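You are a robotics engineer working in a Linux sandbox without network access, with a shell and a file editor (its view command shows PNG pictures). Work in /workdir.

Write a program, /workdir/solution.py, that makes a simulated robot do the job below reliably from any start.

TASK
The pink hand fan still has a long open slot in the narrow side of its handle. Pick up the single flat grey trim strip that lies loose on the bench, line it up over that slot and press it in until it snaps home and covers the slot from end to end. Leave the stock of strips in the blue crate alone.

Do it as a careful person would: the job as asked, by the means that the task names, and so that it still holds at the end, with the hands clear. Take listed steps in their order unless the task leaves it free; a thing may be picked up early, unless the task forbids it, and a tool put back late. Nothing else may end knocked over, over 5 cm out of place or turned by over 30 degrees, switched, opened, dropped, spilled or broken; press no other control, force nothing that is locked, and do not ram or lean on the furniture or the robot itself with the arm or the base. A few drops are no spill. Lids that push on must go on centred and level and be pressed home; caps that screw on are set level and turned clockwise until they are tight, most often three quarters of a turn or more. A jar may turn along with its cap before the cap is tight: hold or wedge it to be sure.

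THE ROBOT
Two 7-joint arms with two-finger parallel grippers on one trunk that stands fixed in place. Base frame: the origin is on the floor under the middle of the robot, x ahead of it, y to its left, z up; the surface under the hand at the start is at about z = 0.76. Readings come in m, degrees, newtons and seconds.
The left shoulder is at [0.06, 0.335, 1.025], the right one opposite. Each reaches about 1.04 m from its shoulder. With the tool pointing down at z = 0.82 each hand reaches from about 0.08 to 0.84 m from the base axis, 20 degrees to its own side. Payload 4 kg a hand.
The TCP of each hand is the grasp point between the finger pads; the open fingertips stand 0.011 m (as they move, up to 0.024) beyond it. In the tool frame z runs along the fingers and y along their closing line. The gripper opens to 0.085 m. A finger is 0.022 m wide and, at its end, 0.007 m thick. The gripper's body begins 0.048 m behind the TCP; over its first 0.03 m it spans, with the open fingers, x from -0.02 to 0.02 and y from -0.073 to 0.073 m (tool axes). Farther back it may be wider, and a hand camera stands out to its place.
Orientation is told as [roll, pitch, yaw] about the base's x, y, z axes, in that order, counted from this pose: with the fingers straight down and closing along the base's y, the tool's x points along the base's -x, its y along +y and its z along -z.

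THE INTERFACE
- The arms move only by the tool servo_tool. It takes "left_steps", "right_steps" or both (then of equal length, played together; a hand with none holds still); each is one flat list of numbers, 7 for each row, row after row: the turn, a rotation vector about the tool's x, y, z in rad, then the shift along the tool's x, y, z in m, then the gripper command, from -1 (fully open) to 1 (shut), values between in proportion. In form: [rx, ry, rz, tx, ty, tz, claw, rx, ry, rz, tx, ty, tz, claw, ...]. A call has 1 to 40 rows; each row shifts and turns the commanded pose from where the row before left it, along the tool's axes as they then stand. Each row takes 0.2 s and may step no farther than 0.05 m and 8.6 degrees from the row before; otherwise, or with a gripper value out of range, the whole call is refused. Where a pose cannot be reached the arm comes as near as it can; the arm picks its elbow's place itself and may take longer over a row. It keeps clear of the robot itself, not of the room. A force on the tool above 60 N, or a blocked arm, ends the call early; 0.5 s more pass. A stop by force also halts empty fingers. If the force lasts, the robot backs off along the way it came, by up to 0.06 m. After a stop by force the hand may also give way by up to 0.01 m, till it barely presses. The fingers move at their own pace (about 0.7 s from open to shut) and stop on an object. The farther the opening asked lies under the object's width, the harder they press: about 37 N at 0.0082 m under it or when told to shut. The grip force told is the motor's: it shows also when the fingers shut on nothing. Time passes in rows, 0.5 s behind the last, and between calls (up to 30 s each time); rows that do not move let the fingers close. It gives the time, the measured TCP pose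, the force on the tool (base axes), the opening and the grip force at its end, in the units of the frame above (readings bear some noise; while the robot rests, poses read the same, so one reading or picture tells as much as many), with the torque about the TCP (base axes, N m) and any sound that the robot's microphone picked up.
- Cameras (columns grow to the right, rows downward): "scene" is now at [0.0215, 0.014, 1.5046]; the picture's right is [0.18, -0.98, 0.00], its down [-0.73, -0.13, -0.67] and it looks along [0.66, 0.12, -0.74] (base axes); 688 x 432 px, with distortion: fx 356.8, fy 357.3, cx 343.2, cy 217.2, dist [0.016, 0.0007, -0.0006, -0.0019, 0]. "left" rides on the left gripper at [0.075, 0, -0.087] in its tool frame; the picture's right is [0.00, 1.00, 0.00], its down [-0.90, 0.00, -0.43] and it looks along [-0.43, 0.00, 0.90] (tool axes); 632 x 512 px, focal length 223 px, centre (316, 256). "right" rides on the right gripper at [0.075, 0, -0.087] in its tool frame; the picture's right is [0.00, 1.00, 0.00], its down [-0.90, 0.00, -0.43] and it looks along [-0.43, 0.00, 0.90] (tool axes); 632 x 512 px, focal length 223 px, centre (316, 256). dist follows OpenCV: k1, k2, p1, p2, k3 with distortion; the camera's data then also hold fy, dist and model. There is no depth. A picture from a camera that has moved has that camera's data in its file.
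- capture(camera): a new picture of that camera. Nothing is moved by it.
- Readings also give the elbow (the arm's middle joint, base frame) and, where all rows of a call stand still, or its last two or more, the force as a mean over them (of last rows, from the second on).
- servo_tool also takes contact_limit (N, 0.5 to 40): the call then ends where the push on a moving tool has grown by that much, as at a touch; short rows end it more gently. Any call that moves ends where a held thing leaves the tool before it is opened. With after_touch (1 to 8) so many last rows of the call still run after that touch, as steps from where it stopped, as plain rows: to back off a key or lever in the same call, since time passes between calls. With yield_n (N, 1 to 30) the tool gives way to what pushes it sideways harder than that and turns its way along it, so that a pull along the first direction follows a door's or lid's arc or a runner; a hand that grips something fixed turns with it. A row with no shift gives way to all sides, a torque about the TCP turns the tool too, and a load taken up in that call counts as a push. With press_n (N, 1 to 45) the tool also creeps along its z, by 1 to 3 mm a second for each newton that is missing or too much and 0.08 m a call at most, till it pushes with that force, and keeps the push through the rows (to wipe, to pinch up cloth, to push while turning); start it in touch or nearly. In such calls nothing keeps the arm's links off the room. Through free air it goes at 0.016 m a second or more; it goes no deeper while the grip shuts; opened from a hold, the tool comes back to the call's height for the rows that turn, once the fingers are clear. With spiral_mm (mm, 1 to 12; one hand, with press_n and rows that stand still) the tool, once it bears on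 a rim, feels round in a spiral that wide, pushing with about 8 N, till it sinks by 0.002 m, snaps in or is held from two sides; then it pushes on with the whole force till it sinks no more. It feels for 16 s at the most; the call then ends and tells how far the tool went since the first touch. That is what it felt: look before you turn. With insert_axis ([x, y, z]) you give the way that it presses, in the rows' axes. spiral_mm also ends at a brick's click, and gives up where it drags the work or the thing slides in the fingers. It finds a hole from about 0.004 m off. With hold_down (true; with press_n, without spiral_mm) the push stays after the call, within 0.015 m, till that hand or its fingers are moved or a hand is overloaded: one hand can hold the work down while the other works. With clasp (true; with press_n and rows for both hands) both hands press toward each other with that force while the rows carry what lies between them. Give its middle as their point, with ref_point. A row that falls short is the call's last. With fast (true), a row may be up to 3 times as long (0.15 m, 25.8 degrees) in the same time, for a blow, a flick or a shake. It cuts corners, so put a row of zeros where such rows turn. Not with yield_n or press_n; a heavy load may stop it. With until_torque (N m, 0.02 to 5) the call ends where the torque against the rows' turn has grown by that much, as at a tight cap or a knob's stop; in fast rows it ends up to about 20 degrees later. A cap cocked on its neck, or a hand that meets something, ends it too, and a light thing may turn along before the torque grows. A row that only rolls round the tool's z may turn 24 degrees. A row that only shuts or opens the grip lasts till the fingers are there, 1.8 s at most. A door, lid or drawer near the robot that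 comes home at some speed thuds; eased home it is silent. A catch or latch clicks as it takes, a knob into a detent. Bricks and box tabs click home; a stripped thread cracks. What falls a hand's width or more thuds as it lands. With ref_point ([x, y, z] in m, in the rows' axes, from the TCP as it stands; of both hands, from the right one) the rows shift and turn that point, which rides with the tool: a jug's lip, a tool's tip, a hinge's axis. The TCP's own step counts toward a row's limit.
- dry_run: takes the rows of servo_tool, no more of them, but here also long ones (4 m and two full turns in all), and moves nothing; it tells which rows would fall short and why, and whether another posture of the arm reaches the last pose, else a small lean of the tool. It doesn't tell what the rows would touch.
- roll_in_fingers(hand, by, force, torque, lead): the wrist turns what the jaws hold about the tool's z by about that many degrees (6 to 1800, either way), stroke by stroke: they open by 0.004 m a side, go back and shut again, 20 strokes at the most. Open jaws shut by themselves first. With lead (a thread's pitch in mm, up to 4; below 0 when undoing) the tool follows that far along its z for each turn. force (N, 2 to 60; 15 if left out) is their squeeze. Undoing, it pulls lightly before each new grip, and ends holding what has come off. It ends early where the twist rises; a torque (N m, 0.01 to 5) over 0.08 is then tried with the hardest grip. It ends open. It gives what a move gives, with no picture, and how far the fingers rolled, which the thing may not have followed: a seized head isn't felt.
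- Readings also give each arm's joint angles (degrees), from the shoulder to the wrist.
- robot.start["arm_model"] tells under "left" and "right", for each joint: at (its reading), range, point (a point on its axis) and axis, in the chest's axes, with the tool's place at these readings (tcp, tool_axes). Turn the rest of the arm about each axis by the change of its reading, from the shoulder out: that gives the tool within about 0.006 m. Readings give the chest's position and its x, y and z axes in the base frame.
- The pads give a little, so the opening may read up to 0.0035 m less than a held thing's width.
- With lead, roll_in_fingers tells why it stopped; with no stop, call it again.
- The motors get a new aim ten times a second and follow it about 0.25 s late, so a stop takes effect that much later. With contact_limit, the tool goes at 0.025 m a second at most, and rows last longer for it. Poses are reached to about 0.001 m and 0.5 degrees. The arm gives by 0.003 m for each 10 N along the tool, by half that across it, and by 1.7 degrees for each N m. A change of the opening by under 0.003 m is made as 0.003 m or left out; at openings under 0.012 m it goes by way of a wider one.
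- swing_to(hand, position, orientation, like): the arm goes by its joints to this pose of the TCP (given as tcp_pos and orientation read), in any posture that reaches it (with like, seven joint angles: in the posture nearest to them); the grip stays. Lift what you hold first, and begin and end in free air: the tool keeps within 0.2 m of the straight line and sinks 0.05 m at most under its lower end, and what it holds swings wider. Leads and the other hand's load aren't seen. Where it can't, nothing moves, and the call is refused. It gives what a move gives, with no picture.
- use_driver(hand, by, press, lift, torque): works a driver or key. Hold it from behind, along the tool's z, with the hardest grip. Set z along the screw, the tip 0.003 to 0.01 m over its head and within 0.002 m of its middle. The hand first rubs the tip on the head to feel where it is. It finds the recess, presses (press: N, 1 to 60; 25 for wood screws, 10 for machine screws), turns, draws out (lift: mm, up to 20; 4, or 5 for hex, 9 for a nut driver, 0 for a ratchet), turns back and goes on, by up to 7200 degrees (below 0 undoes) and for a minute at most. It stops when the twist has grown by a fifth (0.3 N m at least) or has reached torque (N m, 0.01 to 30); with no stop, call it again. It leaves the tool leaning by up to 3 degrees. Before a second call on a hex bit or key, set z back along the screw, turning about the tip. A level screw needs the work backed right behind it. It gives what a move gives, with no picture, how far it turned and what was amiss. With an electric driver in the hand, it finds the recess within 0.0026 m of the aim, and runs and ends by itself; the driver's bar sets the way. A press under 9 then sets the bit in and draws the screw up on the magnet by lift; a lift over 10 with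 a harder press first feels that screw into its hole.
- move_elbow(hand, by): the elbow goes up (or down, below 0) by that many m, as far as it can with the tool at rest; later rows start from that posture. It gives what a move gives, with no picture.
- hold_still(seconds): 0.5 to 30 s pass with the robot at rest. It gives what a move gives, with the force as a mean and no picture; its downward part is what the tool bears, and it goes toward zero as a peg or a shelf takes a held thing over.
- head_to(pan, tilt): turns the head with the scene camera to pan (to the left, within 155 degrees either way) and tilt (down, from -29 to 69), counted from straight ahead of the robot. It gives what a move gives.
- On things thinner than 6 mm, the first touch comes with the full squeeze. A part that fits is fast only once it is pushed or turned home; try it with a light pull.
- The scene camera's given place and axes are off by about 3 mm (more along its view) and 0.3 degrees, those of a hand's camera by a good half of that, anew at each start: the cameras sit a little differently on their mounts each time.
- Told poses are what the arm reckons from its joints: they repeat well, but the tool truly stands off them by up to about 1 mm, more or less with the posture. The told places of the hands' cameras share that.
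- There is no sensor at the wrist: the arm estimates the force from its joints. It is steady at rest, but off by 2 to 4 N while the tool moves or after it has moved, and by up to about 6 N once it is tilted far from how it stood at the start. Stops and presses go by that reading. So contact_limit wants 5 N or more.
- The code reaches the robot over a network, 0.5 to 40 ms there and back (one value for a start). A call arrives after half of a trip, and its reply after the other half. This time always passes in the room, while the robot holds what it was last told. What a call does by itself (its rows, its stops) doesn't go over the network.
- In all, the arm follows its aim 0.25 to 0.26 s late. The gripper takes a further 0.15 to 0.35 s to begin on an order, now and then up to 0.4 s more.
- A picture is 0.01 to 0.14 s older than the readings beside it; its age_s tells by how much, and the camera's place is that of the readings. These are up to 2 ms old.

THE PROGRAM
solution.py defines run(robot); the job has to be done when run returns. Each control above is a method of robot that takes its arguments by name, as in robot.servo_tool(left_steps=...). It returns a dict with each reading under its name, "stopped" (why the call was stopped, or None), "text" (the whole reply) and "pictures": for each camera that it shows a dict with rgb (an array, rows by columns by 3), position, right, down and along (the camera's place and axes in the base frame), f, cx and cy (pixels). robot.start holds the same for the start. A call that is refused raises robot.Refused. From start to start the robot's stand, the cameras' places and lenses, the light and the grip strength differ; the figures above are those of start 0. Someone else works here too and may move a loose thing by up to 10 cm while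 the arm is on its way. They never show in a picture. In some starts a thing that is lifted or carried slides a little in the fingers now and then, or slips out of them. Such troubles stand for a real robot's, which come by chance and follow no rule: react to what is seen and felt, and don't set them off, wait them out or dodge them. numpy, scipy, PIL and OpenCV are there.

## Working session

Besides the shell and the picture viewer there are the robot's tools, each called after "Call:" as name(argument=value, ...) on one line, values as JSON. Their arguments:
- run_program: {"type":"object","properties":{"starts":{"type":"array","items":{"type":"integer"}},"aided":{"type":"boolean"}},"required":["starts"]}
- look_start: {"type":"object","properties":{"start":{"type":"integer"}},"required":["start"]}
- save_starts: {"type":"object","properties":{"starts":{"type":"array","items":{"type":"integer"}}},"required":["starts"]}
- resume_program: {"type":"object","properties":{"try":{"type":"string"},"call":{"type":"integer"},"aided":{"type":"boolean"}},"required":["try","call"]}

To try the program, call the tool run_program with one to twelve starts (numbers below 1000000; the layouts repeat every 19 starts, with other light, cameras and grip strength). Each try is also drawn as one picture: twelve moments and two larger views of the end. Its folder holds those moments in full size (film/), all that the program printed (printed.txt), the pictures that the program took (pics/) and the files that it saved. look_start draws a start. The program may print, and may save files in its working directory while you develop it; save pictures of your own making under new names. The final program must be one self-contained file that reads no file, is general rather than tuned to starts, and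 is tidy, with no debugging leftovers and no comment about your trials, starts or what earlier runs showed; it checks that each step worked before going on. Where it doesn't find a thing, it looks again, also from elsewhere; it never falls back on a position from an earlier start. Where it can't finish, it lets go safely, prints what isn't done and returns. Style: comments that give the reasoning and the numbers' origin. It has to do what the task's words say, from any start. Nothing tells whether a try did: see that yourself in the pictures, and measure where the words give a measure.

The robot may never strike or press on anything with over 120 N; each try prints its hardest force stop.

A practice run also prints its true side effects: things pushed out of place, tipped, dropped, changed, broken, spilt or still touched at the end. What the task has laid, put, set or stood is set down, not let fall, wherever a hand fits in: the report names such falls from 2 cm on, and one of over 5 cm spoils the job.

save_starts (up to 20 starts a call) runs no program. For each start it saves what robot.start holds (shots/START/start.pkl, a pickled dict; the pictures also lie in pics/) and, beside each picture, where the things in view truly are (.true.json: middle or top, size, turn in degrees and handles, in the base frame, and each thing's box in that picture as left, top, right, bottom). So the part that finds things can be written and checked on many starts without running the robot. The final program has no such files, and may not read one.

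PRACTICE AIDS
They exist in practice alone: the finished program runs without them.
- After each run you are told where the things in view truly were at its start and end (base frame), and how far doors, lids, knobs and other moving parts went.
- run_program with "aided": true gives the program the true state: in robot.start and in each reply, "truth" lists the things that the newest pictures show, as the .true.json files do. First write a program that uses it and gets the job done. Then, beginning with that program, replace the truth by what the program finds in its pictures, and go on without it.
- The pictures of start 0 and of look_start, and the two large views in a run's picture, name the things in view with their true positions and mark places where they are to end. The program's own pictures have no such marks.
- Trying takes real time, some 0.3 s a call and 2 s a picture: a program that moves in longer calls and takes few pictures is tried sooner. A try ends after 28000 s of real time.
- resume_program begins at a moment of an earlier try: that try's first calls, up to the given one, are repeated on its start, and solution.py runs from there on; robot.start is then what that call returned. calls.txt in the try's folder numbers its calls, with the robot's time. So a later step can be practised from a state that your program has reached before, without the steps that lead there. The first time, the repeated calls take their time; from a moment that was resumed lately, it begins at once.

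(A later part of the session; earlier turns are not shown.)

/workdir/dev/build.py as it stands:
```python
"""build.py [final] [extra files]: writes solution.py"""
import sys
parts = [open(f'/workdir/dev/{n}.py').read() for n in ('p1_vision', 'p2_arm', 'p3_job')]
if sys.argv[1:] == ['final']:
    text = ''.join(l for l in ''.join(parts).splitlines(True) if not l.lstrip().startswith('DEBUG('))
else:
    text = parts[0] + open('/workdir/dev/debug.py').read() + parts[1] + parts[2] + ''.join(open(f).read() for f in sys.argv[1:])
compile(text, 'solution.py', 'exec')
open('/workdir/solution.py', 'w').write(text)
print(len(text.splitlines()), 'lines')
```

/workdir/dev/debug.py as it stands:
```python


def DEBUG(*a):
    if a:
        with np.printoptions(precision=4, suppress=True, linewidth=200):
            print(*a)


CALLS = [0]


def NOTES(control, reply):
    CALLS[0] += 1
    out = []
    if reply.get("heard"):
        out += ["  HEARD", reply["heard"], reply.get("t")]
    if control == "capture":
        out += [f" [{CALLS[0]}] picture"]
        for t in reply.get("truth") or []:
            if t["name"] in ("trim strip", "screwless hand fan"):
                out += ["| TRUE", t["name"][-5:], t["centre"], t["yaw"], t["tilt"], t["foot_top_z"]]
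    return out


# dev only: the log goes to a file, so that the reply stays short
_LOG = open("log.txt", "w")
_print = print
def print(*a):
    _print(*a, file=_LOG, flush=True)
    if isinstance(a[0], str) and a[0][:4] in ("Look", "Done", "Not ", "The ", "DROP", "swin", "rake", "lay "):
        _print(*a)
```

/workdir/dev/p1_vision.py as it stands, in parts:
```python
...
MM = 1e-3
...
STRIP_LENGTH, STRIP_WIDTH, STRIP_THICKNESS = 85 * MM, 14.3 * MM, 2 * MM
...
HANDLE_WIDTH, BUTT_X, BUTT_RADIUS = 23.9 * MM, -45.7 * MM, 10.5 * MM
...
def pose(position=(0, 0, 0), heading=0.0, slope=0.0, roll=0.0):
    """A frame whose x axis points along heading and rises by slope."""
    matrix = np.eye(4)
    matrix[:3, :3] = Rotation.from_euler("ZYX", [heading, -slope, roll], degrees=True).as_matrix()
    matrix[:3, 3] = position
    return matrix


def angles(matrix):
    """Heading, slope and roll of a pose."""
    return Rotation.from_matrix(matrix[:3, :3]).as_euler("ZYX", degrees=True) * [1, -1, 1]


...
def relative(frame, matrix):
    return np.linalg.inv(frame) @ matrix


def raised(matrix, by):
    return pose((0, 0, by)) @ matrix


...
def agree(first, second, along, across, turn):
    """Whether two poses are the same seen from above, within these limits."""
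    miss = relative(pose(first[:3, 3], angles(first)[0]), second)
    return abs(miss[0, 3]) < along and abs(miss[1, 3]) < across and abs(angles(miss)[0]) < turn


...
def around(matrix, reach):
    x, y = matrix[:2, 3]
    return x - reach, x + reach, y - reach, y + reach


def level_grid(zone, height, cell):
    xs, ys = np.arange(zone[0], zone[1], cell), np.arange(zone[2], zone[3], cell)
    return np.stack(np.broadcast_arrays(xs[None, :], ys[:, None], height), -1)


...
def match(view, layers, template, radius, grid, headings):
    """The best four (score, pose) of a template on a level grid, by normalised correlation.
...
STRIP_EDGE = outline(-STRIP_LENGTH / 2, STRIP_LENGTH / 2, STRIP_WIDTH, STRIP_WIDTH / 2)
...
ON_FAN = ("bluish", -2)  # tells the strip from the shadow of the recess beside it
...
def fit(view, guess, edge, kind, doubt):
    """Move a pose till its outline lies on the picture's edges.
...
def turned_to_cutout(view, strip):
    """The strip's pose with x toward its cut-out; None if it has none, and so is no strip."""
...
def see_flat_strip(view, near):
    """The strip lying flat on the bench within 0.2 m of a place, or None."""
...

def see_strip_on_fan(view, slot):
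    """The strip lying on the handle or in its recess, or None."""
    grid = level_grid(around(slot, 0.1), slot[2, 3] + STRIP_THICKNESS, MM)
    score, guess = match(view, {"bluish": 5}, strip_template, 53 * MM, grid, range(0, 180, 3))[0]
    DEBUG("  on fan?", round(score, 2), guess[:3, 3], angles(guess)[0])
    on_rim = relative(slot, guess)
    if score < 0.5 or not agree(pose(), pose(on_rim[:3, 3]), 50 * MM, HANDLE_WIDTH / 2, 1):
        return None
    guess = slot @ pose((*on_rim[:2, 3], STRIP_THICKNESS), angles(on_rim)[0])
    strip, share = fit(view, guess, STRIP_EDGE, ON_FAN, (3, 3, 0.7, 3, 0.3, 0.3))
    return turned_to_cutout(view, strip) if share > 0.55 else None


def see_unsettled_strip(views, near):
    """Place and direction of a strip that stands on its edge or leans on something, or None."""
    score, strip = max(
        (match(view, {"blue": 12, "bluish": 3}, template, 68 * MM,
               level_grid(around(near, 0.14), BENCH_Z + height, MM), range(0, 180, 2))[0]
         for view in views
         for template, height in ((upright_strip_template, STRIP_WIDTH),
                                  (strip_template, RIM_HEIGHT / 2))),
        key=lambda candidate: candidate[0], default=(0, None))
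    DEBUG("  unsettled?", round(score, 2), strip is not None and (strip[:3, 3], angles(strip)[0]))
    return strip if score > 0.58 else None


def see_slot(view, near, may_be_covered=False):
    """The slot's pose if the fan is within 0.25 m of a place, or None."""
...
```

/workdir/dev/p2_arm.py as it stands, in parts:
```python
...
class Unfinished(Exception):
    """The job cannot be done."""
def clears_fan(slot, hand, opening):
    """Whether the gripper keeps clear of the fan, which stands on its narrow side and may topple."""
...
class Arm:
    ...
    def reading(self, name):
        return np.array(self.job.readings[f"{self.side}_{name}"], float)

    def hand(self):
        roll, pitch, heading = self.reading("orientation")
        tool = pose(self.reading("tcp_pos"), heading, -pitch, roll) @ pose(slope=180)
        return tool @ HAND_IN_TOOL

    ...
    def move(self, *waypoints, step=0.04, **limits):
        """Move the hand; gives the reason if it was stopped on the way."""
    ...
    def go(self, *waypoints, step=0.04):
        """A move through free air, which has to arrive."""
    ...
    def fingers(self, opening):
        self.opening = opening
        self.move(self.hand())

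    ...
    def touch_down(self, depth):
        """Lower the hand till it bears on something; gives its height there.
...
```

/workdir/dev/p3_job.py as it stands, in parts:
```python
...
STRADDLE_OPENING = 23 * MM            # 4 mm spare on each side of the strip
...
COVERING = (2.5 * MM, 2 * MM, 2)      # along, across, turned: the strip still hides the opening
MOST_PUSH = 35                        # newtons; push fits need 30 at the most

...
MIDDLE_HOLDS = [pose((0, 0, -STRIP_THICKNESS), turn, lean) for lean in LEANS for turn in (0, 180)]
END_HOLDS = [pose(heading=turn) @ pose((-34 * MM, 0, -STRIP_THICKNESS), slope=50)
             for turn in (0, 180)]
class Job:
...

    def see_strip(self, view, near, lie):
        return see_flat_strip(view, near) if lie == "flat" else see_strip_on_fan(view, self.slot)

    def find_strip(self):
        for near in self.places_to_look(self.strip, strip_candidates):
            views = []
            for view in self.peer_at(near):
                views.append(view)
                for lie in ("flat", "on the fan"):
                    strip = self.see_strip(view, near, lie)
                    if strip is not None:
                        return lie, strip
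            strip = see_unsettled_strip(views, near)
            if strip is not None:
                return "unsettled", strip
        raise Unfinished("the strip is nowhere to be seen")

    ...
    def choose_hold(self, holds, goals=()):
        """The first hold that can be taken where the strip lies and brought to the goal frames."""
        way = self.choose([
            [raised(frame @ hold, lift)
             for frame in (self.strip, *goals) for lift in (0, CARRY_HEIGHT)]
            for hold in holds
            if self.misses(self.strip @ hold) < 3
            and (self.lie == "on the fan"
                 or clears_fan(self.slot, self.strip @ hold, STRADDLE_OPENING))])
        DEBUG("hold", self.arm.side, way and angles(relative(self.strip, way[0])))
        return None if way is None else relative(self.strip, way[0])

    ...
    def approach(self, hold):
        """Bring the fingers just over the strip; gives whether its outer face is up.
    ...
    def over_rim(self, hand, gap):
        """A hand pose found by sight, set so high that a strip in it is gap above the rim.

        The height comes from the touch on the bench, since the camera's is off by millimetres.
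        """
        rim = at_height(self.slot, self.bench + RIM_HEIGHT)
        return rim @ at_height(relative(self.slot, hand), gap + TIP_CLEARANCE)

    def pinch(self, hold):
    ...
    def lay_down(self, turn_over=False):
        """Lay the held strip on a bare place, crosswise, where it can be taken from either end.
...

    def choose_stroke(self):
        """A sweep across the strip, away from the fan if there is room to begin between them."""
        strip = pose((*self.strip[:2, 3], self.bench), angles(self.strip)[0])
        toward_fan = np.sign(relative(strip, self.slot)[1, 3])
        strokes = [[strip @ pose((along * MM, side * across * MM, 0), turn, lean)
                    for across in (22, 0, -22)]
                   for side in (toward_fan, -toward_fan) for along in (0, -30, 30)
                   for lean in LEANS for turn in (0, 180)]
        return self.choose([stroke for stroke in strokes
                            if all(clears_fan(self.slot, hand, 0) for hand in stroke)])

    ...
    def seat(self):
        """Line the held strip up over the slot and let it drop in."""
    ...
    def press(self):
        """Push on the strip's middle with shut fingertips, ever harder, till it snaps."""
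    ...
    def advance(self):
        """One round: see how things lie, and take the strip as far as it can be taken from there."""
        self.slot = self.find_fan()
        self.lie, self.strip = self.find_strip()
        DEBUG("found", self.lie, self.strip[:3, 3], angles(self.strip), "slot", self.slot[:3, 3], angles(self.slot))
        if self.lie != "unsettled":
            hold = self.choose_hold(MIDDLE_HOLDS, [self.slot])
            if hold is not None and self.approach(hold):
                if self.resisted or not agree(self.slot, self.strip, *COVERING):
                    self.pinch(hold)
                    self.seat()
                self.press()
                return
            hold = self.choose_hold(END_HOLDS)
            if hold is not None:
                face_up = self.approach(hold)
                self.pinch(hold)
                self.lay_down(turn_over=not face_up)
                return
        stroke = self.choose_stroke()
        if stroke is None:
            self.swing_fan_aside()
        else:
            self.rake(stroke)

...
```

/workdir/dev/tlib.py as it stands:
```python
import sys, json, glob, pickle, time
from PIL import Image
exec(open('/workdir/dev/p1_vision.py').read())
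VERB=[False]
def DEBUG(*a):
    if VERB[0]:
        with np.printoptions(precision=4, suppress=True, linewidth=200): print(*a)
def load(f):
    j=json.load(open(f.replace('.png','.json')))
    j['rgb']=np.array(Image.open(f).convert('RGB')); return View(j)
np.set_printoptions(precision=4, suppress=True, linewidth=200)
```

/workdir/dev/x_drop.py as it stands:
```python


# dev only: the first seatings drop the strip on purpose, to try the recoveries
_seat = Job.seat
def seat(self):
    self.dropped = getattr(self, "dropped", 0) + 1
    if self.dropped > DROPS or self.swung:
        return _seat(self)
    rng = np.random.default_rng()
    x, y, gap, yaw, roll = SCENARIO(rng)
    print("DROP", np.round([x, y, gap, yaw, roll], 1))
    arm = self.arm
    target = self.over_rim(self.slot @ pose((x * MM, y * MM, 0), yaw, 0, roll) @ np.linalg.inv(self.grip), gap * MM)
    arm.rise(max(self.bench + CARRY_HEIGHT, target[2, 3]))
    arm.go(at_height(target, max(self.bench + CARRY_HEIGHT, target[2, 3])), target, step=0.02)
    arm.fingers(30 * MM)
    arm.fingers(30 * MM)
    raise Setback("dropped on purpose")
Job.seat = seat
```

View /workdir/pics/edge5.png

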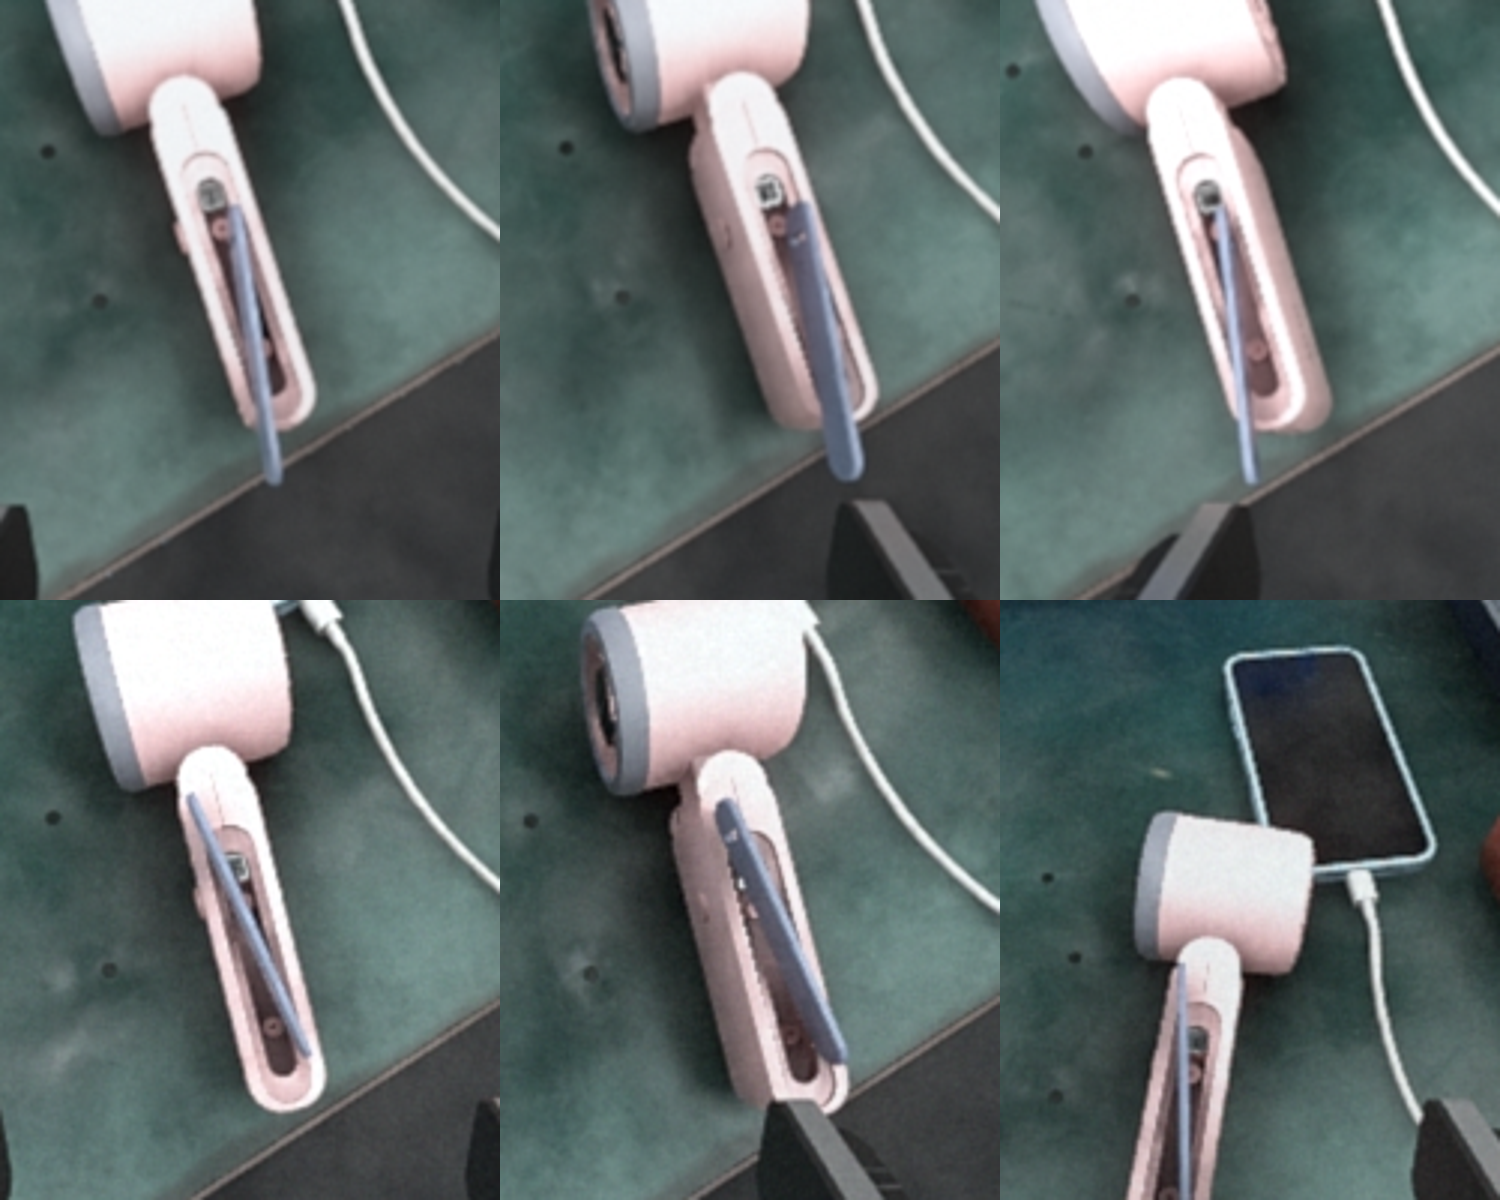

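```bash
cd /workdir && cat > dev/t_upright.py <<'E'
exec(open('dev/tlib.py').read())
from multiprocessing import Pool
cv2.setNumThreads(1)
def one(f):
    v=load(f)
    near=pose((0.72,-0.07,0.80))
    slot=see_slot(v,near,True)
    if slot is None: return f,None
    out=[]
    for template,h in ((strip_template,2*MM),(upright_strip_template,9*MM)):
        grid = level_grid(around(slot, 0.1), slot[2, 3] + h, MM)
        best=(0,0,0,0)
        for score, guess in match(v, {"bluish": 5}, template, 68 * MM, grid, range(0, 180, 2)):
            r = relative(slot, guess)
            if abs(r[0, 3]) < 50 * MM and abs(r[1, 3]) < HANDLE_WIDTH / 2:
                best=(score,r[0,3]*1e3,r[1,3]*1e3,(angles(r)[0]+90)%180-90); break
        out.append('%.2f x%5.1f y%5.1f h%5.1f'%best)
    c=relative(slot,pose(v.position))[:3,3]*1e3
    return f,' | '.join(out)+' | flat fit %d cam %s'%(see_strip_on_fan(v,slot) is not None,c.round())
fs=[f for d in sys.argv[1:] for f in sorted(glob.glob(f'runs/{d}/pics/*.png')) if 'scene' not in f and '/000' not in f]
with Pool(4) as p:
    for f,r in p.map(one,fs):
        if r: print(f[5:],r)
E
nproc; time python3 dev/t_upright.py 029_start5 029_start10
```

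```text
2
029_start5/pics/008_left.png 0.00 x  0.0 y  0.0 h  0.0 | 0.22 x 11.8 y -8.9 h  0.1 | flat fit 0 cam [-35.   9. 204.]
029_start5/pics/010_left.png 0.48 x 28.9 y  5.2 h -7.9 | 0.00 x  0.0 y  0.0 h  0.0 | flat fit 0 cam [-151.   95.  209.]
029_start5/pics/013_left.png 0.43 x 28.6 y  6.1 h -7.9 | 0.00 x  0.0 y  0.0 h  0.0 | flat fit 0 cam [-104.   82.  167.]
029_start5/pics/017_left.png 0.37 x 28.3 y  7.1 h-10.0 | 0.00 x  0.0 y  0.0 h  0.0 | flat fit 0 cam [-106.   77.  117.]
029_start5/pics/035_left.png 0.87 x -1.1 y  3.8 h 17.8 | 0.36 x -4.1 y  7.9 h 17.8 | flat fit 1 cam [-36.   8. 204.]
029_start5/pics/038_left.png 0.86 x -1.1 y  3.8 h 17.9 | 0.36 x -4.2 y  7.9 h 17.9 | flat fit 1 cam [-35.  13. 202.]
029_start5/pics/040_left.png 0.86 x -1.1 y  3.8 h 17.8 | 0.36 x -2.3 y  5.4 h 21.8 | flat fit 1 cam [ 16.   6. 203.]
029_start5/pics/059_left.png 0.87 x-21.0 y  0.6 h-10.2 | 0.36 x-21.6 y -2.9 h-12.3 | flat fit 1 cam [-33.  12. 198.]
029_start5/pics/062_left.png 0.88 x-20.1 y  0.8 h-10.1 | 0.37 x-21.6 y -3.0 h-12.1 | flat fit 1 cam [-54.  10. 203.]
029_start5/pics/064_left.png 0.87 x-20.1 y  0.8 h-10.1 | 0.36 x-20.4 y -3.6 h-10.1 | flat fit 1 cam [ -3.  -2. 204.]
029_start5/pics/068_left.png 0.77 x-20.1 y  0.9 h-10.3 | 0.33 x-19.0 y  5.3 h-10.3 | flat fit 1 cam [ -5.  -2. 154.]
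029_start5/pics/081_left.png 0.88 x-17.9 y  0.5 h -0.1 | 0.36 x-18.5 y -3.0 h -0.1 | flat fit 1 cam [-31.  12. 199.]
029_start5/pics/085_left.png 0.89 x-17.9 y  0.5 h -0.2 | 0.36 x-19.4 y -3.3 h -0.2 | flat fit 1 cam [-51.   9. 203.]
029_start5/pics/087_left.png 0.87 x-17.9 y  0.5 h -0.1 | 0.35 x-16.8 y  4.9 h -0.1 | flat fit 1 cam [  0.   3. 205.]
029_start5/pics/091_left.png 0.81 x-17.9 y  0.5 h -0.2 | 0.34 x-16.8 y  4.9 h -0.2 | flat fit 1 cam [ -3.   2. 154.]
029_start5/pics/100_left.png 0.90 x-18.5 y -0.7 h -0.4 | 0.37 x-19.1 y -4.2 h -0.4 | flat fit 1 cam [-34.  10. 199.]
029_start5/pics/103_left.png 0.90 x-18.5 y -0.7 h -0.4 | 0.36 x-19.6 y  4.1 h -0.4 | flat fit 1 cam [-51.  11. 203.]
029_start5/pics/105_left.png 0.87 x-18.5 y -0.7 h -0.4 | 0.35 x-17.4 y  3.7 h -0.4 | flat fit 1 cam [ -1.  -0. 203.]
029_start5/pics/109_left.png 0.80 x-17.6 y -0.4 h -0.4 | 0.34 x-17.4 y  3.7 h -0.4 | flat fit 1 cam [ -3.   1. 152.]
029_start5/pics/120_left.png 0.90 x-17.6 y -0.1 h  0.6 | 0.37 x-19.5 y -2.8 h -1.4 | flat fit 1 cam [-33.  11. 201.]
029_start5/pics/122_left.png 0.90 x-17.6 y -0.1 h  0.7 | 0.36 x-18.6 y  4.7 h  0.7 | flat fit 1 cam [-50.  13. 202.]
029_start5/pics/124_left.png 0.87 x-17.6 y -0.1 h  0.8 | 0.36 x-17.4 y  4.0 h  0.8 | flat fit 1 cam [ -0.   1. 203.]
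029_start5/pics/128_left.png 0.79 x-17.6 y -0.0 h  0.4 | 0.33 x-17.0 y -4.1 h  0.4 | flat fit 1 cam [ -4.   0. 153.]
029_start5/pics/135_left.png 0.31 x 21.3 y-11.4 h-18.6 | 0.57 x-19.3 y  1.4 h -8.6 | flat fit 0 cam [-32.  13. 202.]
029_start5/pics/137_left.png 0.32 x 29.3 y 11.0 h-18.7 | 0.58 x-19.3 y  1.4 h -8.7 | flat fit 0 cam [-50.  11. 202.]
029_start5/pics/140_left.png 0.60 x-19.5 y  0.5 h-10.6 | 0.49 x-19.3 y  1.4 h -8.6 | flat fit 0 cam [-29.  78. 200.]
029_start10/pics/008_left.png 0.00 x  0.0 y  0.0 h  0.0 | 0.25 x 18.1 y -9.0 h -0.1 | flat fit 0 cam [-27.  13. 199.]
029_start10/pics/010_left.png 0.47 x 29.8 y  5.4 h-10.1 | 0.00 x  0.0 y  0.0 h  0.0 | flat fit 0 cam [-149.  100.  207.]
029_start10/pics/013_left.png 0.44 x 29.5 y  6.4 h-10.1 | 0.00 x  0.0 y  0.0 h  0.0 | flat fit 0 cam [-101.   82.  168.]
029_start10/pics/034_left.png 0.88 x-13.4 y  3.0 h  1.9 | 0.37 x-14.9 y  5.5 h  7.9 | flat fit 1 cam [-33.  12. 199.]
029_start10/pics/037_left.png 0.89 x-11.2 y  2.6 h  1.9 | 0.37 x-13.3 y  7.1 h  3.9 | flat fit 1 cam [-47.  11. 201.]
029_start10/pics/039_left.png 0.87 x-13.4 y  3.0 h  1.9 | 0.37 x-13.3 y  7.1 h  3.9 | flat fit 1 cam [  6.   4. 204.]
029_start10/pics/043_left.png 0.80 x-12.5 y  3.3 h  1.9 | 0.34 x-13.0 y  6.1 h  5.9 | flat fit 1 cam [  2.   4. 152.]
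029_start10/pics/056_left.png 0.87 x-22.3 y  4.3 h -8.1 | 0.36 x-24.8 y  0.2 h -8.1 | flat fit 1 cam [-34.  11. 202.]
029_start10/pics/059_left.png 0.87 x-22.3 y  4.3 h -8.0 | 0.36 x-22.2 y  8.4 h -8.0 | flat fit 1 cam [-54.  11. 202.]
029_start10/pics/061_left.png 0.86 x-23.2 y  4.0 h -8.1 | 0.35 x-22.2 y  8.4 h -8.1 | flat fit 1 cam [ -5.   3. 204.]
029_start10/pics/065_left.png 0.79 x-22.3 y  4.3 h -8.2 | 0.34 x-21.2 y  8.7 h -8.2 | flat fit 1 cam [ -8.   3. 154.]
029_start10/pics/082_left.png 0.88 x -5.9 y -4.0 h  3.8 | 0.36 x -6.5 y -7.5 h  3.8 | flat fit 1 cam [-32.  12. 202.]
029_start10/pics/085_left.png 0.88 x -7.2 y -3.4 h  3.7 | 0.37 x -6.5 y -7.5 h  3.7 | flat fit 1 cam [-38.   6. 201.]
029_start10/pics/087_left.png 0.87 x -7.2 y -3.4 h  3.7 | 0.36 x -5.3 y -8.2 h  3.7 | flat fit 1 cam [ 12.  -2. 204.]
029_start10/pics/091_left.png 0.81 x -6.2 y -3.1 h  3.6 | 0.35 x -5.3 y -8.2 h  3.6 | flat fit 1 cam [  9.  -3. 153.]
029_start10/pics/103_left.png 0.87 x -7.2 y -0.2 h  1.6 | 0.36 x -9.0 y -3.0 h -0.4 | flat fit 1 cam [-33.  13. 200.]
029_start10/pics/106_left.png 0.87 x -7.2 y -0.2 h  1.6 | 0.36 x -7.3 y  4.8 h  1.6 | flat fit 1 cam [-39.   9. 202.]
029_start10/pics/108_left.png 0.86 x -7.2 y -0.2 h  1.5 | 0.35 x -7.8 y -3.7 h -0.5 | flat fit 1 cam [ 12.   0. 203.]
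029_start10/pics/112_left.png 0.81 x -6.2 y  0.1 h  1.5 | 0.33 x -7.0 y  3.9 h  3.5 | flat fit 1 cam [  9.   1. 155.]
029_start10/pics/120_left.png 0.89 x -6.2 y  0.1 h -0.5 | 0.37 x -7.8 y -3.7 h -0.5 | flat fit 1 cam [-30.  12. 202.]
029_start10/pics/122_left.png 0.90 x -6.2 y  0.1 h -0.5 | 0.37 x -7.3 y  4.9 h -0.5 | flat fit 1 cam [-40.  14. 201.]
029_start10/pics/125_left.png 0.87 x -7.5 y  0.8 h -0.6 | 0.36 x -7.0 y  3.9 h  1.4 | flat fit 1 cam [ 11.  -1. 202.]
029_start10/pics/128_left.png 0.80 x -6.2 y  0.1 h -0.6 | 0.33 x -6.3 y  5.2 h -0.6 | flat fit 1 cam [  8.   1. 153.]
029_start10/pics/142_left.png 0.00 x  0.0 y  0.0 h  0.0 | 0.63 x 11.9 y  0.6 h 10.2 | flat fit 0 cam [-30.  11. 199.]
029_start10/pics/144_left.png 0.00 x  0.0 y  0.0 h  0.0 | 0.62 x 12.8 y  0.9 h 10.2 | flat fit 0 cam [-24.  11. 202.]
029_start10/pics/146_left.png 0.62 x 10.8 y -3.8 h 10.2 | 0.49 x  9.3 y -1.3 h  8.2 | flat fit 1 cam [ -6.  80. 199.]
029_start10/pics/149_left.png 0.00 x  0.0 y  0.0 h  0.0 | 0.63 x 14.7 y  1.5 h 10.1 | flat fit 0 cam [-50. -12. 202.]
029_start10/pics/152_left.png 0.37 x 27.9 y -1.4 h  6.3 | 0.61 x 16.0 y  0.9 h 10.3 | flat fit 0 cam [-32.  14. 202.]
029_start10/pics/155_left.png 0.00 x  0.0 y  0.0 h  0.0 | 0.62 x 11.9 y  0.6 h 10.2 | flat fit 0 cam [-24.   9. 201.]
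029_start10/pics/157_left.png 0.60 x 10.8 y -3.8 h 10.2 | 0.49 x  9.3 y -1.3 h  8.2 | flat fit 1 cam [ -7.  77. 200.]
029_start10/pics/159_left.png 0.00 x  0.0 y  0.0 h  0.0 | 0.63 x 14.7 y  1.5 h 10.1 | flat fit 0 cam [-48. -14. 202.]
029_start10/pics/164_left.png 0.00 x  0.0 y  0.0 h  0.0 | 0.62 x 16.9 y  1.2 h 10.2 | flat fit 0 cam [-33.  12. 201.]
029_start10/pics/166_left.png 0.00 x  0.0 y  0.0 h  0.0 | 0.62 x 11.9 y  0.6 h 10.2 | flat fit 0 cam [-22.   9. 201.]
029_start10/pics/169_left.png 0.61 x 10.8 y -3.8 h 10.2 | 0.50 x  9.3 y -1.3 h  8.2 | flat fit 1 cam [ -5.  77. 200.]
029_start10/pics/171_left.png 0.00 x  0.0 y  0.0 h  0.0 | 0.62 x 14.7 y  1.5 h 10.2 | flat fit 0 cam [-49. -12. 202.]
029_start10/pics/175_left.png 0.00 x  0.0 y  0.0 h  0.0 | 0.62 x 11.9 y  0.6 h 10.3 | flat fit 0 cam [-33.  11. 197.]
029_start10/pics/178_left.png 0.00 x  0.0 y  0.0 h  0.0 | 0.63 x 11.9 y  0.6 h 10.3 | flat fit 0 cam [-24.  10. 201.]
029_start10/pics/180_left.png 0.60 x 10.8 y -3.8 h 10.2 | 0.50 x  9.3 y -1.3 h  8.2 | flat fit 0 cam [ -7.  77. 201.]
real	1m51.031s
user	3m23.052s
sys	0m15.371s
```

```bash
cd /workdir && cat runs/02*/log.txt runs/02*/printed.txt 2>/dev/null | grep -A3 "on fan?" | grep -B3 "covers (" | grep "on fan?" | awk '{print $3}' | sort | uniq -c; echo; cat runs/02*/log.txt runs/02*/printed.txt 2>/dev/null | grep "on fan?" | awk '{print $3}' | sort | uniq -c | tr '\n' ';'
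```

```text
      3 0.78
      1 0.79
      1 0.8
      5 0.81
      1 0.82
      4 0.83
      2 0.84
      8 0.85
      7 0.86
      4 0.87
      5 0.88
      4 0.89
      1 0.9

     18 0.0;      1 0.37;      2 0.38;      2 0.39;      2 0.4;      4 0.41;      2 0.43;      1 0.44;      2 0.45;      1 0.46;      1 0.47;      1 0.48;      1 0.49;      1 0.53;      1 0.59;      2 0.6;      2 0.61;      1 0.62;      1 0.71;      2 0.73;      2 0.74;      1 0.75;      4 0.76;      4 0.77;     10 0.78;     14 0.79;     15 0.8;     16 0.81;     12 0.82;     13 0.83;     20 0.84;     28 0.85;     34 0.86;     22 0.87;     23 0.88;     18 0.89;     14 0.9;      5 0.91;      1 0.92;
```

```bash
cd /workdir && cp dev/p1_vision.py dev/p1_v2.bak && cp dev/p3_job.py dev/p3_v2.bak && python3 - <<'E'
import re
p='dev/p1_vision.py'; s=open(p).read()
a=s.index('def see_strip_on_fan'); b=s.index('def see_unsettled_strip')
s=s[:a]+'''def match_on_fan(view, slot, template, height, least_score):
    """The pose, at a height over the rim, of a strip whose middle is over the handle; or None."""
    grid = level_grid(around(slot, 0.1), slot[2, 3] + height, MM)
    headings = angles(slot)[0] + np.arange(-90, 90, 3)
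    for score, guess in match(view, {"bluish": 5}, template, 68 * MM, grid, headings):
        x, y = relative(slot, guess)[:2, 3]
        if abs(x) < 50 * MM and abs(y) < HANDLE_WIDTH / 2:
            DEBUG("  on fan?", template.__name__[:7], round(score, 2), guess[:3, 3], angles(guess)[0])
            if score > least_score:
                return slot @ pose((x, y, height), angles(relative(slot, guess))[0])
    return None


def see_strip_on_fan(view, slot):
    """The strip lying on the handle or in its recess, or None."""
    # It scores over 0.7; the face of an upright strip, seen aslant, scores about 0.6.
    guess = match_on_fan(view, slot, strip_template, STRIP_THICKNESS, 0.66)
    if guess is None:
        return None
    strip, share = fit(view, guess, STRIP_EDGE, ON_FAN, (3, 3, 0.7, 3, 0.3, 0.3))
    return turned_to_cutout(view, strip) if share > 0.55 else None


def see_upright_on_fan(view, slot):
    """The strip standing on its edge across the slot, or None."""
    # It scores about 0.6; one edge of a flat strip scores under 0.4.
    return match_on_fan(view, slot, upright_strip_template, 9 * MM, 0.45)


'''+s[b:]
open(p,'w').write(s)

p='dev/p3_job.py'; s=open(p).read()
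s=s.replace('''MOST_PUSH = 35 ''','''IN_LINE = (45 * MM, 2 * MM, 2)        # the same but for a shift along the slot
MOST_PUSH = 35 ''')
s=s.replace('''    def see_strip(self, view, near, lie):
        return see_flat_strip(view, near) if lie == "flat" else see_strip_on_fan(view, self.slot)
''','''    def see_strip(self, view, near, lie):
        if lie == "flat":
            return see_flat_strip(view, near)
        return (see_strip_on_fan if lie == "on the fan" else see_upright_on_fan)(view, self.slot)
''')
s=s.replace('''for lie in ("flat", "on the fan"):''','''for lie in ("flat", "on the fan", "upright on the fan"):''')
s=s.replace('''            and (self.lie == "on the fan"
                 or clears_fan(self.slot, self.strip @ hold, STRADDLE_OPENING))])''','''            and (self.lie != "flat" or clears_fan(self.slot, self.strip @ hold, STRADDLE_OPENING))])''')
s=s.replace('''    def choose_stroke(self):''','''    def slide_home(self, hold):
        """Drag the strip along the slot with shut fingertips.

        A strip in line with the slot has sunk into it at one end, too deep to be pinched.
        """
        arm, offset = self.arm, relative(self.slot, self.strip)[0, 3]
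        self.missed.append(self.strip @ hold)  # so that another way is tried if this one fails
        arm.fingers(0)
        arm.go(self.over_rim(self.slot @ pose((offset / 2, 0, 0)) @ hold, 10 * MM))
        arm.touch_down(20 * MM)
        # 2 mm deeper, as the strip will sink by that; 2 mm farther, as the arm gives.
        bearing = raised(arm.hand(), -2 * MM)
        drag = -self.slot[:3, 0] * (offset + np.sign(offset) * 2 * MM)
        arm.move(bearing, pose(drag) @ bearing, step=2 * MM)
        DEBUG("  slid", offset * 1e3, arm.reading("wrist_force"))
        arm.go(raised(arm.hand(), 12 * MM), self.over_rim(self.slot @ hold, 14 * MM), step=5 * MM)

    def lift_off(self, hold):
        """Take a strip that stands on the fan by its faces, and put it on the bench."""
        self.arm.go(self.over_rim(self.strip @ hold, 2 * MM), step=5 * MM)
        self.arm.fingers(0)
        DEBUG("  faces", self.arm.reading("grip_width"), self.arm.reading("grasp_force"))
        self.grip = np.linalg.inv(hold)
        self.lay_down()

    def choose_stroke(self):''')
a=s.index('        if self.lie != "unsettled":'); b=s.index('        stroke = self.choose_stroke()')
s=s[:a]+'''        if self.lie == "upright on the fan":
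            hold = self.choose_hold(MIDDLE_HOLDS)
            if hold is not None:
                self.approach(hold)
                self.lift_off(hold)
                return
        elif self.lie != "unsettled":
            hold = self.choose_hold(MIDDLE_HOLDS, [self.slot])
            if hold is not None and self.approach(hold):
                if self.resisted or not agree(self.slot, self.strip, *IN_LINE):
                    self.pinch(hold)
                    self.seat()
                elif not agree(self.slot, self.strip, *COVERING):
                    self.slide_home(hold)
                self.press()
                return
            hold = self.choose_hold(END_HOLDS)
            if hold is not None:
                face_up = self.approach(hold)
                self.pinch(hold)
                self.lay_down(turn_over=not face_up)
                return
        if "on the fan" in self.lie:
            raise Unfinished("no hand gets hold of the strip, which lies loose on the fan")
'''+s[b:]
open(p,'w').write(s)
E
cat > dev/s_line.py <<'E'
DROPS = 1
def SCENARIO(rng):
    return rng.choice([rng.uniform(-35, -6), rng.uniform(5, 16)], p=[0.65, 0.35]), rng.uniform(-0.7, 0.7), rng.uniform(3, 6), rng.normal(0, 0.5), rng.uniform(-2, 2)
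E
python3 dev/build.py dev/x_drop.py dev/s_line.py
```

```text
1081 lines
```

Call:
run_program(starts=[0,1,2,5,10,12], aided=true)

```text
start 0: the program ran to its end; ended at 283 s after 142 calls; force stops 0; side effects: none; picture: runs/030_start0/film.png
truly, at the start (base frame, m): screwless hand fan middle [0.813, -0.079, 0.783], turned -18.0 degrees; trim strip middle [0.72, 0.05, 0.761], turned -90.0 degrees; charging cable middle [0.814, -0.17, 0.763]; red work block middle [0.85, -0.3, 0.775], turned -88.0 degrees
truly, at the end (base frame, m): screwless hand fan middle [0.812, -0.08, 0.783], turned -17.0 degrees
truly, parts that move: fan head turns from 0 (shut) to 80 (open) degrees: 0 at the start, 0 to 0 on the way, 0 at the end; fan button slides from 0 (shut) to 1 (open) mm: -0 at the start, -0 to -0 on the way, -0 at the end; driver bit turns from 0 (shut) to 360 (open) degrees: -0 at the start, -0 to -0 on the way, -0 at the end
DROP [13.1  0.   4.3  0.4 -0.9]
Looking again: dropped on purpose
Looking again: the strip lies askew on the slot
Looking again: the strip lies askew on the slot
Looking again: the strip lies askew on the slot
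Looking again: the strip is no longer where it lay
Looking again: the strip is no longer where it lay
Looking again: the fingers missed the strip
Looking again: the fingers missed the strip
Looking again: the fingers missed the strip
Not done: the strip is not pressed into the slot, because no hand gets hold of the strip, which lies loose on the fan

start 1: the program ran to its end; ended at 231 s after 127 calls; force stops 0; side effects: none; picture: runs/030_start1/film.png
truly, at the start (base frame, m): screwless hand fan middle [0.713, -0.079, 0.783], turned -18.0 degrees; charging cable middle [0.714, -0.17, 0.763]; trim strip middle [0.62, 0.05, 0.761], turned -90.0 degrees; red work block middle [0.75, -0.3, 0.775], turned -88.0 degrees; small screwdriver middle [0.791, -0.375, 0.764], turned -78.0 degrees; fan head middle [0.797, -0.106, 0.788], turned to 0.0 degrees (shut 0.0, open 80.0); driver bit middle [0.653, -0.511, 0.777], turned to -0.0 degrees (shut 0.0, open 360.0); charging plug middle [0.81, -0.171, 0.765], turned -91.0 degrees
truly, at the end (base frame, m): screwless hand fan middle [0.713, -0.079, 0.783], turned -18.0 degrees; driver bit middle [0.653, -0.511, 0.777], turned to -0.0 degrees (shut 0.0, open 360.0)
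truly, parts that move: fan head turns from 0 (shut) to 80 (open) degrees: 0 at the start, 0 to 0 on the way, 0 at the end; driver bit turns from 0 (shut) to 360 (open) degrees: -0 at the start, -0 to -0 on the way, -0 at the end; fan button slides from 0 (shut) to 1 (open) mm: -0 at the start, -0 to -0 on the way, -0 at the end
DROP [11.6 -0.1  5.1  0.5 -1.4]
Looking again: dropped on purpose
Looking again: the strip lies askew on the slot
Looking again: the strip lies askew on the slot
Looking again: the strip lies askew on the slot
Looking again: the fingers missed the strip
Looking again: the fingers missed the strip
Looking again: the fingers missed the strip
Not done: the strip is not pressed into the slot, because no hand gets hold of the strip, which lies loose on the fan

start 2: the program ran to its end; ended at 111 s after 64 calls; force stops 0; side effects: none; picture: runs/030_start2/film.png
truly, at the start (base frame, m): screwless hand fan middle [0.763, -0.079, 0.783], turned -18.0 degrees; charging cable middle [0.764, -0.17, 0.763]; trim strip middle [0.67, 0.05, 0.761], turned -90.0 degrees; red work block middle [0.8, -0.3, 0.775], turned -88.0 degrees; fan head middle [0.847, -0.106, 0.788], turned to 0.0 degrees (shut 0.0, open 80.0); charging plug middle [0.86, -0.171, 0.765], turned -91.0 degrees; driver bit middle [0.703, -0.511, 0.777], turned to -0.0 degrees (shut 0.0, open 360.0)
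truly, at the end (base frame, m): screwless hand fan middle [0.763, -0.079, 0.783], turned -18.0 degrees; driver bit middle [0.703, -0.511, 0.777], turned to -0.0 degrees (shut 0.0, open 360.0); small screw middle [0.708, -0.357, 0.761], turned 30.0 degrees
truly, parts that move: fan head turns from 0 (shut) to 80 (open) degrees: 0 at the start, 0 to 0 on the way, 0 at the end; driver bit turns from 0 (shut) to 360 (open) degrees: -0 at the start, -0 to -0 on the way, -0 at the end; fan button slides from 0 (shut) to 1 (open) mm: -0 at the start, -0 to -0 on the way, -0 at the end
DROP [-33.4   0.6   4.3   0.7   0.3]
Looking again: dropped on purpose
Done: the strip has snapped home and covers the slot.

start 5: the program ran to its end; ended at 146 s after 84 calls; force stops 0; side effects: none; picture: runs/030_start5/film.png
truly, at the start (base frame, m): screwless hand fan middle [0.763, -0.079, 0.783], turned -18.0 degrees; trim strip middle [0.67, 0.05, 0.761], turned -90.0 degrees; charging cable middle [0.764, -0.17, 0.763]; red work block middle [0.8, -0.3, 0.775], turned -88.0 degrees; driver bit middle [0.703, -0.511, 0.777], turned to -0.0 degrees (shut 0.0, open 360.0); small screwdriver middle [0.841, -0.375, 0.764], turned -78.0 degrees
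truly, at the end (base frame, m): screwless hand fan middle [0.763, -0.079, 0.783], turned -18.0 degrees; driver bit middle [0.703, -0.511, 0.777], turned to -0.0 degrees (shut 0.0, open 360.0); small screw middle [0.708, -0.357, 0.761], turned 30.0 degrees
truly, parts that move: driver bit turns from 0 (shut) to 360 (open) degrees: -0 at the start, -0 to -0 on the way, -0 at the end; fan head turns from 0 (shut) to 80 (open) degrees: 0 at the start, 0 to 0 on the way, 0 at the end; fan button slides from 0 (shut) to 1 (open) mm: -0 at the start, -0 to -0 on the way, -0 at the end
DROP [-28.5   0.1   4.4   0.2   0.7]
Looking again: dropped on purpose
Looking again: the strip lies askew on the slot
Done: the strip has snapped home and covers the slot.

start 10: the program ran to its end; ended at 234 s after 128 calls; force stops 0; side effects: none; picture: runs/030_start10/film.png
truly, at the start (base frame, m): screwless hand fan middle [0.713, -0.079, 0.783], turned -18.0 degrees; trim strip middle [0.62, 0.05, 0.761], turned -90.0 degrees
truly, at the end (base frame, m): screwless hand fan middle [0.713, -0.079, 0.783], turned -18.0 degrees; driver bit middle [0.653, -0.511, 0.777], turned to -0.0 degrees (shut 0.0, open 360.0)
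truly, parts that move: driver bit turns from 0 (shut) to 360 (open) degrees: -0 at the start, -0 to -0 on the way, -0 at the end; fan head turns from 0 (shut) to 80 (open) degrees: 0 at the start, 0 to 0.1 on the way, 0.1 at the end; fan button slides from 0 (shut) to 1 (open) mm: -0 at the start, -0 to -0 on the way, -0 at the end
DROP [11.5  0.1  6.   0.4  1.6]
Looking again: dropped on purpose
Looking again: the strip lies askew on the slot
Looking again: the strip lies askew on the slot
Looking again: the strip lies askew on the slot
Looking again: the fingers missed the strip
Looking again: the fingers missed the strip
Looking again: the fingers missed the strip
Not done: the strip is not pressed into the slot, because no hand gets hold of the strip, which lies loose on the fan

start 12: the program ran to its end; ended at 238 s after 132 calls; force stops 0; side effects: none; picture: runs/030_start12/film.png
truly, at the start (base frame, m): screwless hand fan middle [0.813, -0.079, 0.783], turned -18.0 degrees; trim strip middle [0.72, 0.05, 0.761], turned -90.0 degrees; charging cable middle [0.814, -0.17, 0.763]
truly, at the end (base frame, m): screwless hand fan middle [0.812, -0.08, 0.783], turned -17.0 degrees
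truly, parts that move: fan head turns from 0 (shut) to 80 (open) degrees: 0 at the start, 0 to 0.7 on the way, 0.6 at the end; fan button slides from 0 (shut) to 1 (open) mm: -0 at the start, -0 to -0 on the way, -0 at the end; driver bit turns from 0 (shut) to 360 (open) degrees: -0 at the start, -0 to -0 on the way, -0 at the end
DROP [ 9.5 -0.2  3.3  1.1  1.2]
Looking again: dropped on purpose
Looking again: the strip lies askew on the slot
Looking again: the strip lies askew on the slot
Looking again: the strip lies askew on the slot
Looking again: the fingers missed the strip
Looking again: the fingers missed the strip
Looking again: the fingers missed the strip
Not done: the strip is not pressed into the slot, because no hand gets hold of the strip, which lies loose on the fan
```

```bash
cd /workdir && for s in 1 5; do grep -v "^    \|fan?\|flat?\|  press\|changed by\|landed\|  grip\|  off\|unwi" runs/030_start$s/log.txt | awk '{ if ($0 ~ /picture/) { t=$0; sub(/^ \[[0-9]+\] picture/,"",t); if (t!=last && t ~ /strip/) print; last=t } else print }' | cut -c1-170; echo; done
```

```text
 [6] picture | TRUE d fan [0.713, -0.079, 0.783] -18.0 3 [0.76, 0.806] | TRUE strip [0.62, 0.05, 0.761] -90.0 0 [0.76, 0.762]
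found flat [0.6218 0.0486 0.7617] [-89.9014   0.0264   0.0112] slot [ 0.7036 -0.0762  0.8025] [-17.8175   3.2056   0.017 ]
hold left [ 0. 32.  0.]
  pinched 0.0145 23.0 bench 0.7608177647852994
DROP [11.6 -0.1  5.1  0.5 -1.4]
Looking again: dropped on purpose
 [27] picture | TRUE d fan [0.713, -0.079, 0.783] -18.0 3 [0.76, 0.806] | TRUE strip [0.711, -0.077, 0.803] -18.0 5 [0.798, 0.808]
found on the fan [ 0.7127 -0.0785  0.8048] [-17.9652   3.2998  -0.1274] slot [ 0.7039 -0.0763  0.8021] [-17.8767   3.1938  -0.1191]
hold left [ 0. 32. -0.]
  slid 9.558017028560627 [ 2.  -1.1  3.6]
 [42] picture | TRUE d fan [0.713, -0.078, 0.783] -18.0 3 [0.76, 0.806] | TRUE strip [0.711, -0.077, 0.803] -18.0 5 [0.798, 0.808]
  covers (array([8.92, 0.21, 1.12]), array([0.09, 0.11, 0.02]))
Looking again: the strip lies askew on the slot
found on the fan [ 0.7121 -0.0788  0.8046] [-18.0615   3.2937  -0.0993] slot [ 0.704  -0.0764  0.8019] [-17.8179   3.2013  -0.1223]
hold left [-0. 32.  0.]
  slid 8.96149027222004 [2.3 0.6 3.9]
 [60] picture | TRUE d fan [0.713, -0.079, 0.783] -18.0 3 [0.76, 0.806] | TRUE strip [0.711, -0.077, 0.803] -18.0 5 [0.798, 0.808]
  covers (array([8.96, 0.4 , 1.14]), array([0.08, 0.14, 0.01]))
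Looking again: the strip lies askew on the slot
found on the fan [ 0.7121 -0.0783  0.8051] [-17.8151   3.2952  -0.1084] slot [ 0.7037 -0.0764  0.8024] [-17.8231   3.2159  -0.1233]
hold left [ 0. 32.  0.]
  slid 8.895806746467283 [ 2.  -0.7  3.9]
  covers (array([8.64, 0.36, 1.04]), array([0.  , 0.02, 0.03]))
Looking again: the strip lies askew on the slot
found on the fan [ 0.7123 -0.0785  0.8046] [-17.8276   3.2298  -0.1274] slot [ 0.7039 -0.0764  0.8023] [-17.7886   3.209   -0.1246]
hold left None
hold left [ 0. 50. -0.]
  pinched 0.0088 0.1 bench 0.7608177647852994
Looking again: the fingers missed the strip
found on the fan [ 0.7119 -0.0784  0.8052] [-17.8131   3.2595  -0.1183] slot [ 0.7043 -0.0763  0.8029] [-17.8302   3.2277  -0.1227]
hold left None
hold left [-0. 50.  0.]
  pinched 0.0092 0.0 bench 0.7608177647852994
Looking again: the fingers missed the strip
found on the fan [ 0.7123 -0.0785  0.8051] [-17.7833   3.2697  -0.1281] slot [ 0.7037 -0.0763  0.8026] [-17.8011   3.2022  -0.1226]
hold left None
hold left [-0. 50.  0.]
  pinched 0.0095 0.0 bench 0.7608177647852994
Looking again: the fingers missed the strip
  unwound [-18.9   5.9  -6.1  98.8   0.8  75.2 112.5] 219.2 None
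found on the fan [ 0.7118 -0.0784  0.8051] [-17.8039   3.2586  -0.1075] slot [ 0.7041 -0.0758  0.8027] [-17.7612   3.208   -0.1243]
hold left None
hold left None
Not done: the strip is not pressed into the slot, because no hand gets hold of the strip, which lies loose on the fan

 [6] picture | TRUE d fan [0.763, -0.079, 0.783] -18.0 3 [0.76, 0.806] | TRUE strip [0.67, 0.05, 0.761] -90.0 0 [0.76, 0.762]
found flat [0.6719 0.05   0.7587] [-89.8468  -0.02     0.0138] slot [ 0.7545 -0.0749  0.7997] [-17.8055   3.2064   0.0168]
hold left [-0. 32. -0.]
  pinched 0.0144 22.8 bench 0.759900625117024
DROP [-28.5   0.1   4.4   0.2   0.7]
Looking again: dropped on purpose
 [27] picture | TRUE d fan [0.763, -0.079, 0.783] -18.0 3 [0.76, 0.806] | TRUE strip [0.727, -0.065, 0.802] -18.0 3 [0.799, 0.806]
found on the fan [ 0.7285 -0.0659  0.7996] [-17.5357   3.127   -0.1445] slot [ 0.7538 -0.0749  0.7991] [-17.8964   3.2019  -0.1207]
hold left [-0. 32.  0.]
  slid -27.237778564269675 [-4.   0.6 -0.9]
 [42] picture | TRUE d fan [0.763, -0.079, 0.783] -18.0 3 [0.76, 0.806] | TRUE strip [0.728, -0.066, 0.802] -15.0 3 [0.799, 0.806]
  covers (array([-25.98,   0.93,   1.07]), array([2.87, 0.05, 0.  ]))
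Looking again: the strip lies askew on the slot
found on the fan [ 0.729  -0.0658  0.7999] [-14.8192   3.1879  -0.2906] slot [ 0.754  -0.0749  0.7988] [-17.8725   3.2121  -0.1191]
hold left [-0. 32.  0.]
  pinched 0.0144 22.9 bench 0.759900625117024
 [59] picture | TRUE d fan [0.763, -0.079, 0.783] -18.0 3 [0.76, 0.806] | TRUE strip [0.648, -0.041, 0.826] -18.0 4 [0.822, 0.83]
 [61] picture | TRUE d fan [0.763, -0.079, 0.783] -18.0 3 [0.76, 0.806] | TRUE strip [0.752, -0.074, 0.811] -18.0 3 [0.808, 0.814]
 [63] picture | TRUE d fan [0.763, -0.079, 0.783] -18.0 3 [0.76, 0.806] | TRUE strip [0.752, -0.076, 0.806] -18.0 3 [0.803, 0.809]
 [67] picture | TRUE d fan [0.763, -0.079, 0.783] -18.0 3 [0.76, 0.806] | TRUE strip [0.753, -0.075, 0.806] -18.0 3 [0.802, 0.809]
 [71] picture | TRUE d fan [0.763, -0.079, 0.783] -18.0 3 [0.76, 0.806] | TRUE strip [0.752, -0.075, 0.802] -18.0 3 [0.799, 0.806]
  covers (array([-0.22,  0.21,  1.47]), array([ 0.1 ,  0.04, -0.03]))
  HEARD snap 135.5
 [83] picture | TRUE d fan [0.763, -0.079, 0.783] -18.0 3 [0.76, 0.806] | TRUE strip [0.752, -0.075, 0.801] -18.0 3 [0.798, 0.805]
  covers (array([-0.2 ,  0.03,  0.8 ]), array([ 0.1 , -0.14, -0.02]))
Done: the strip has snapped home and covers the slot.
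```

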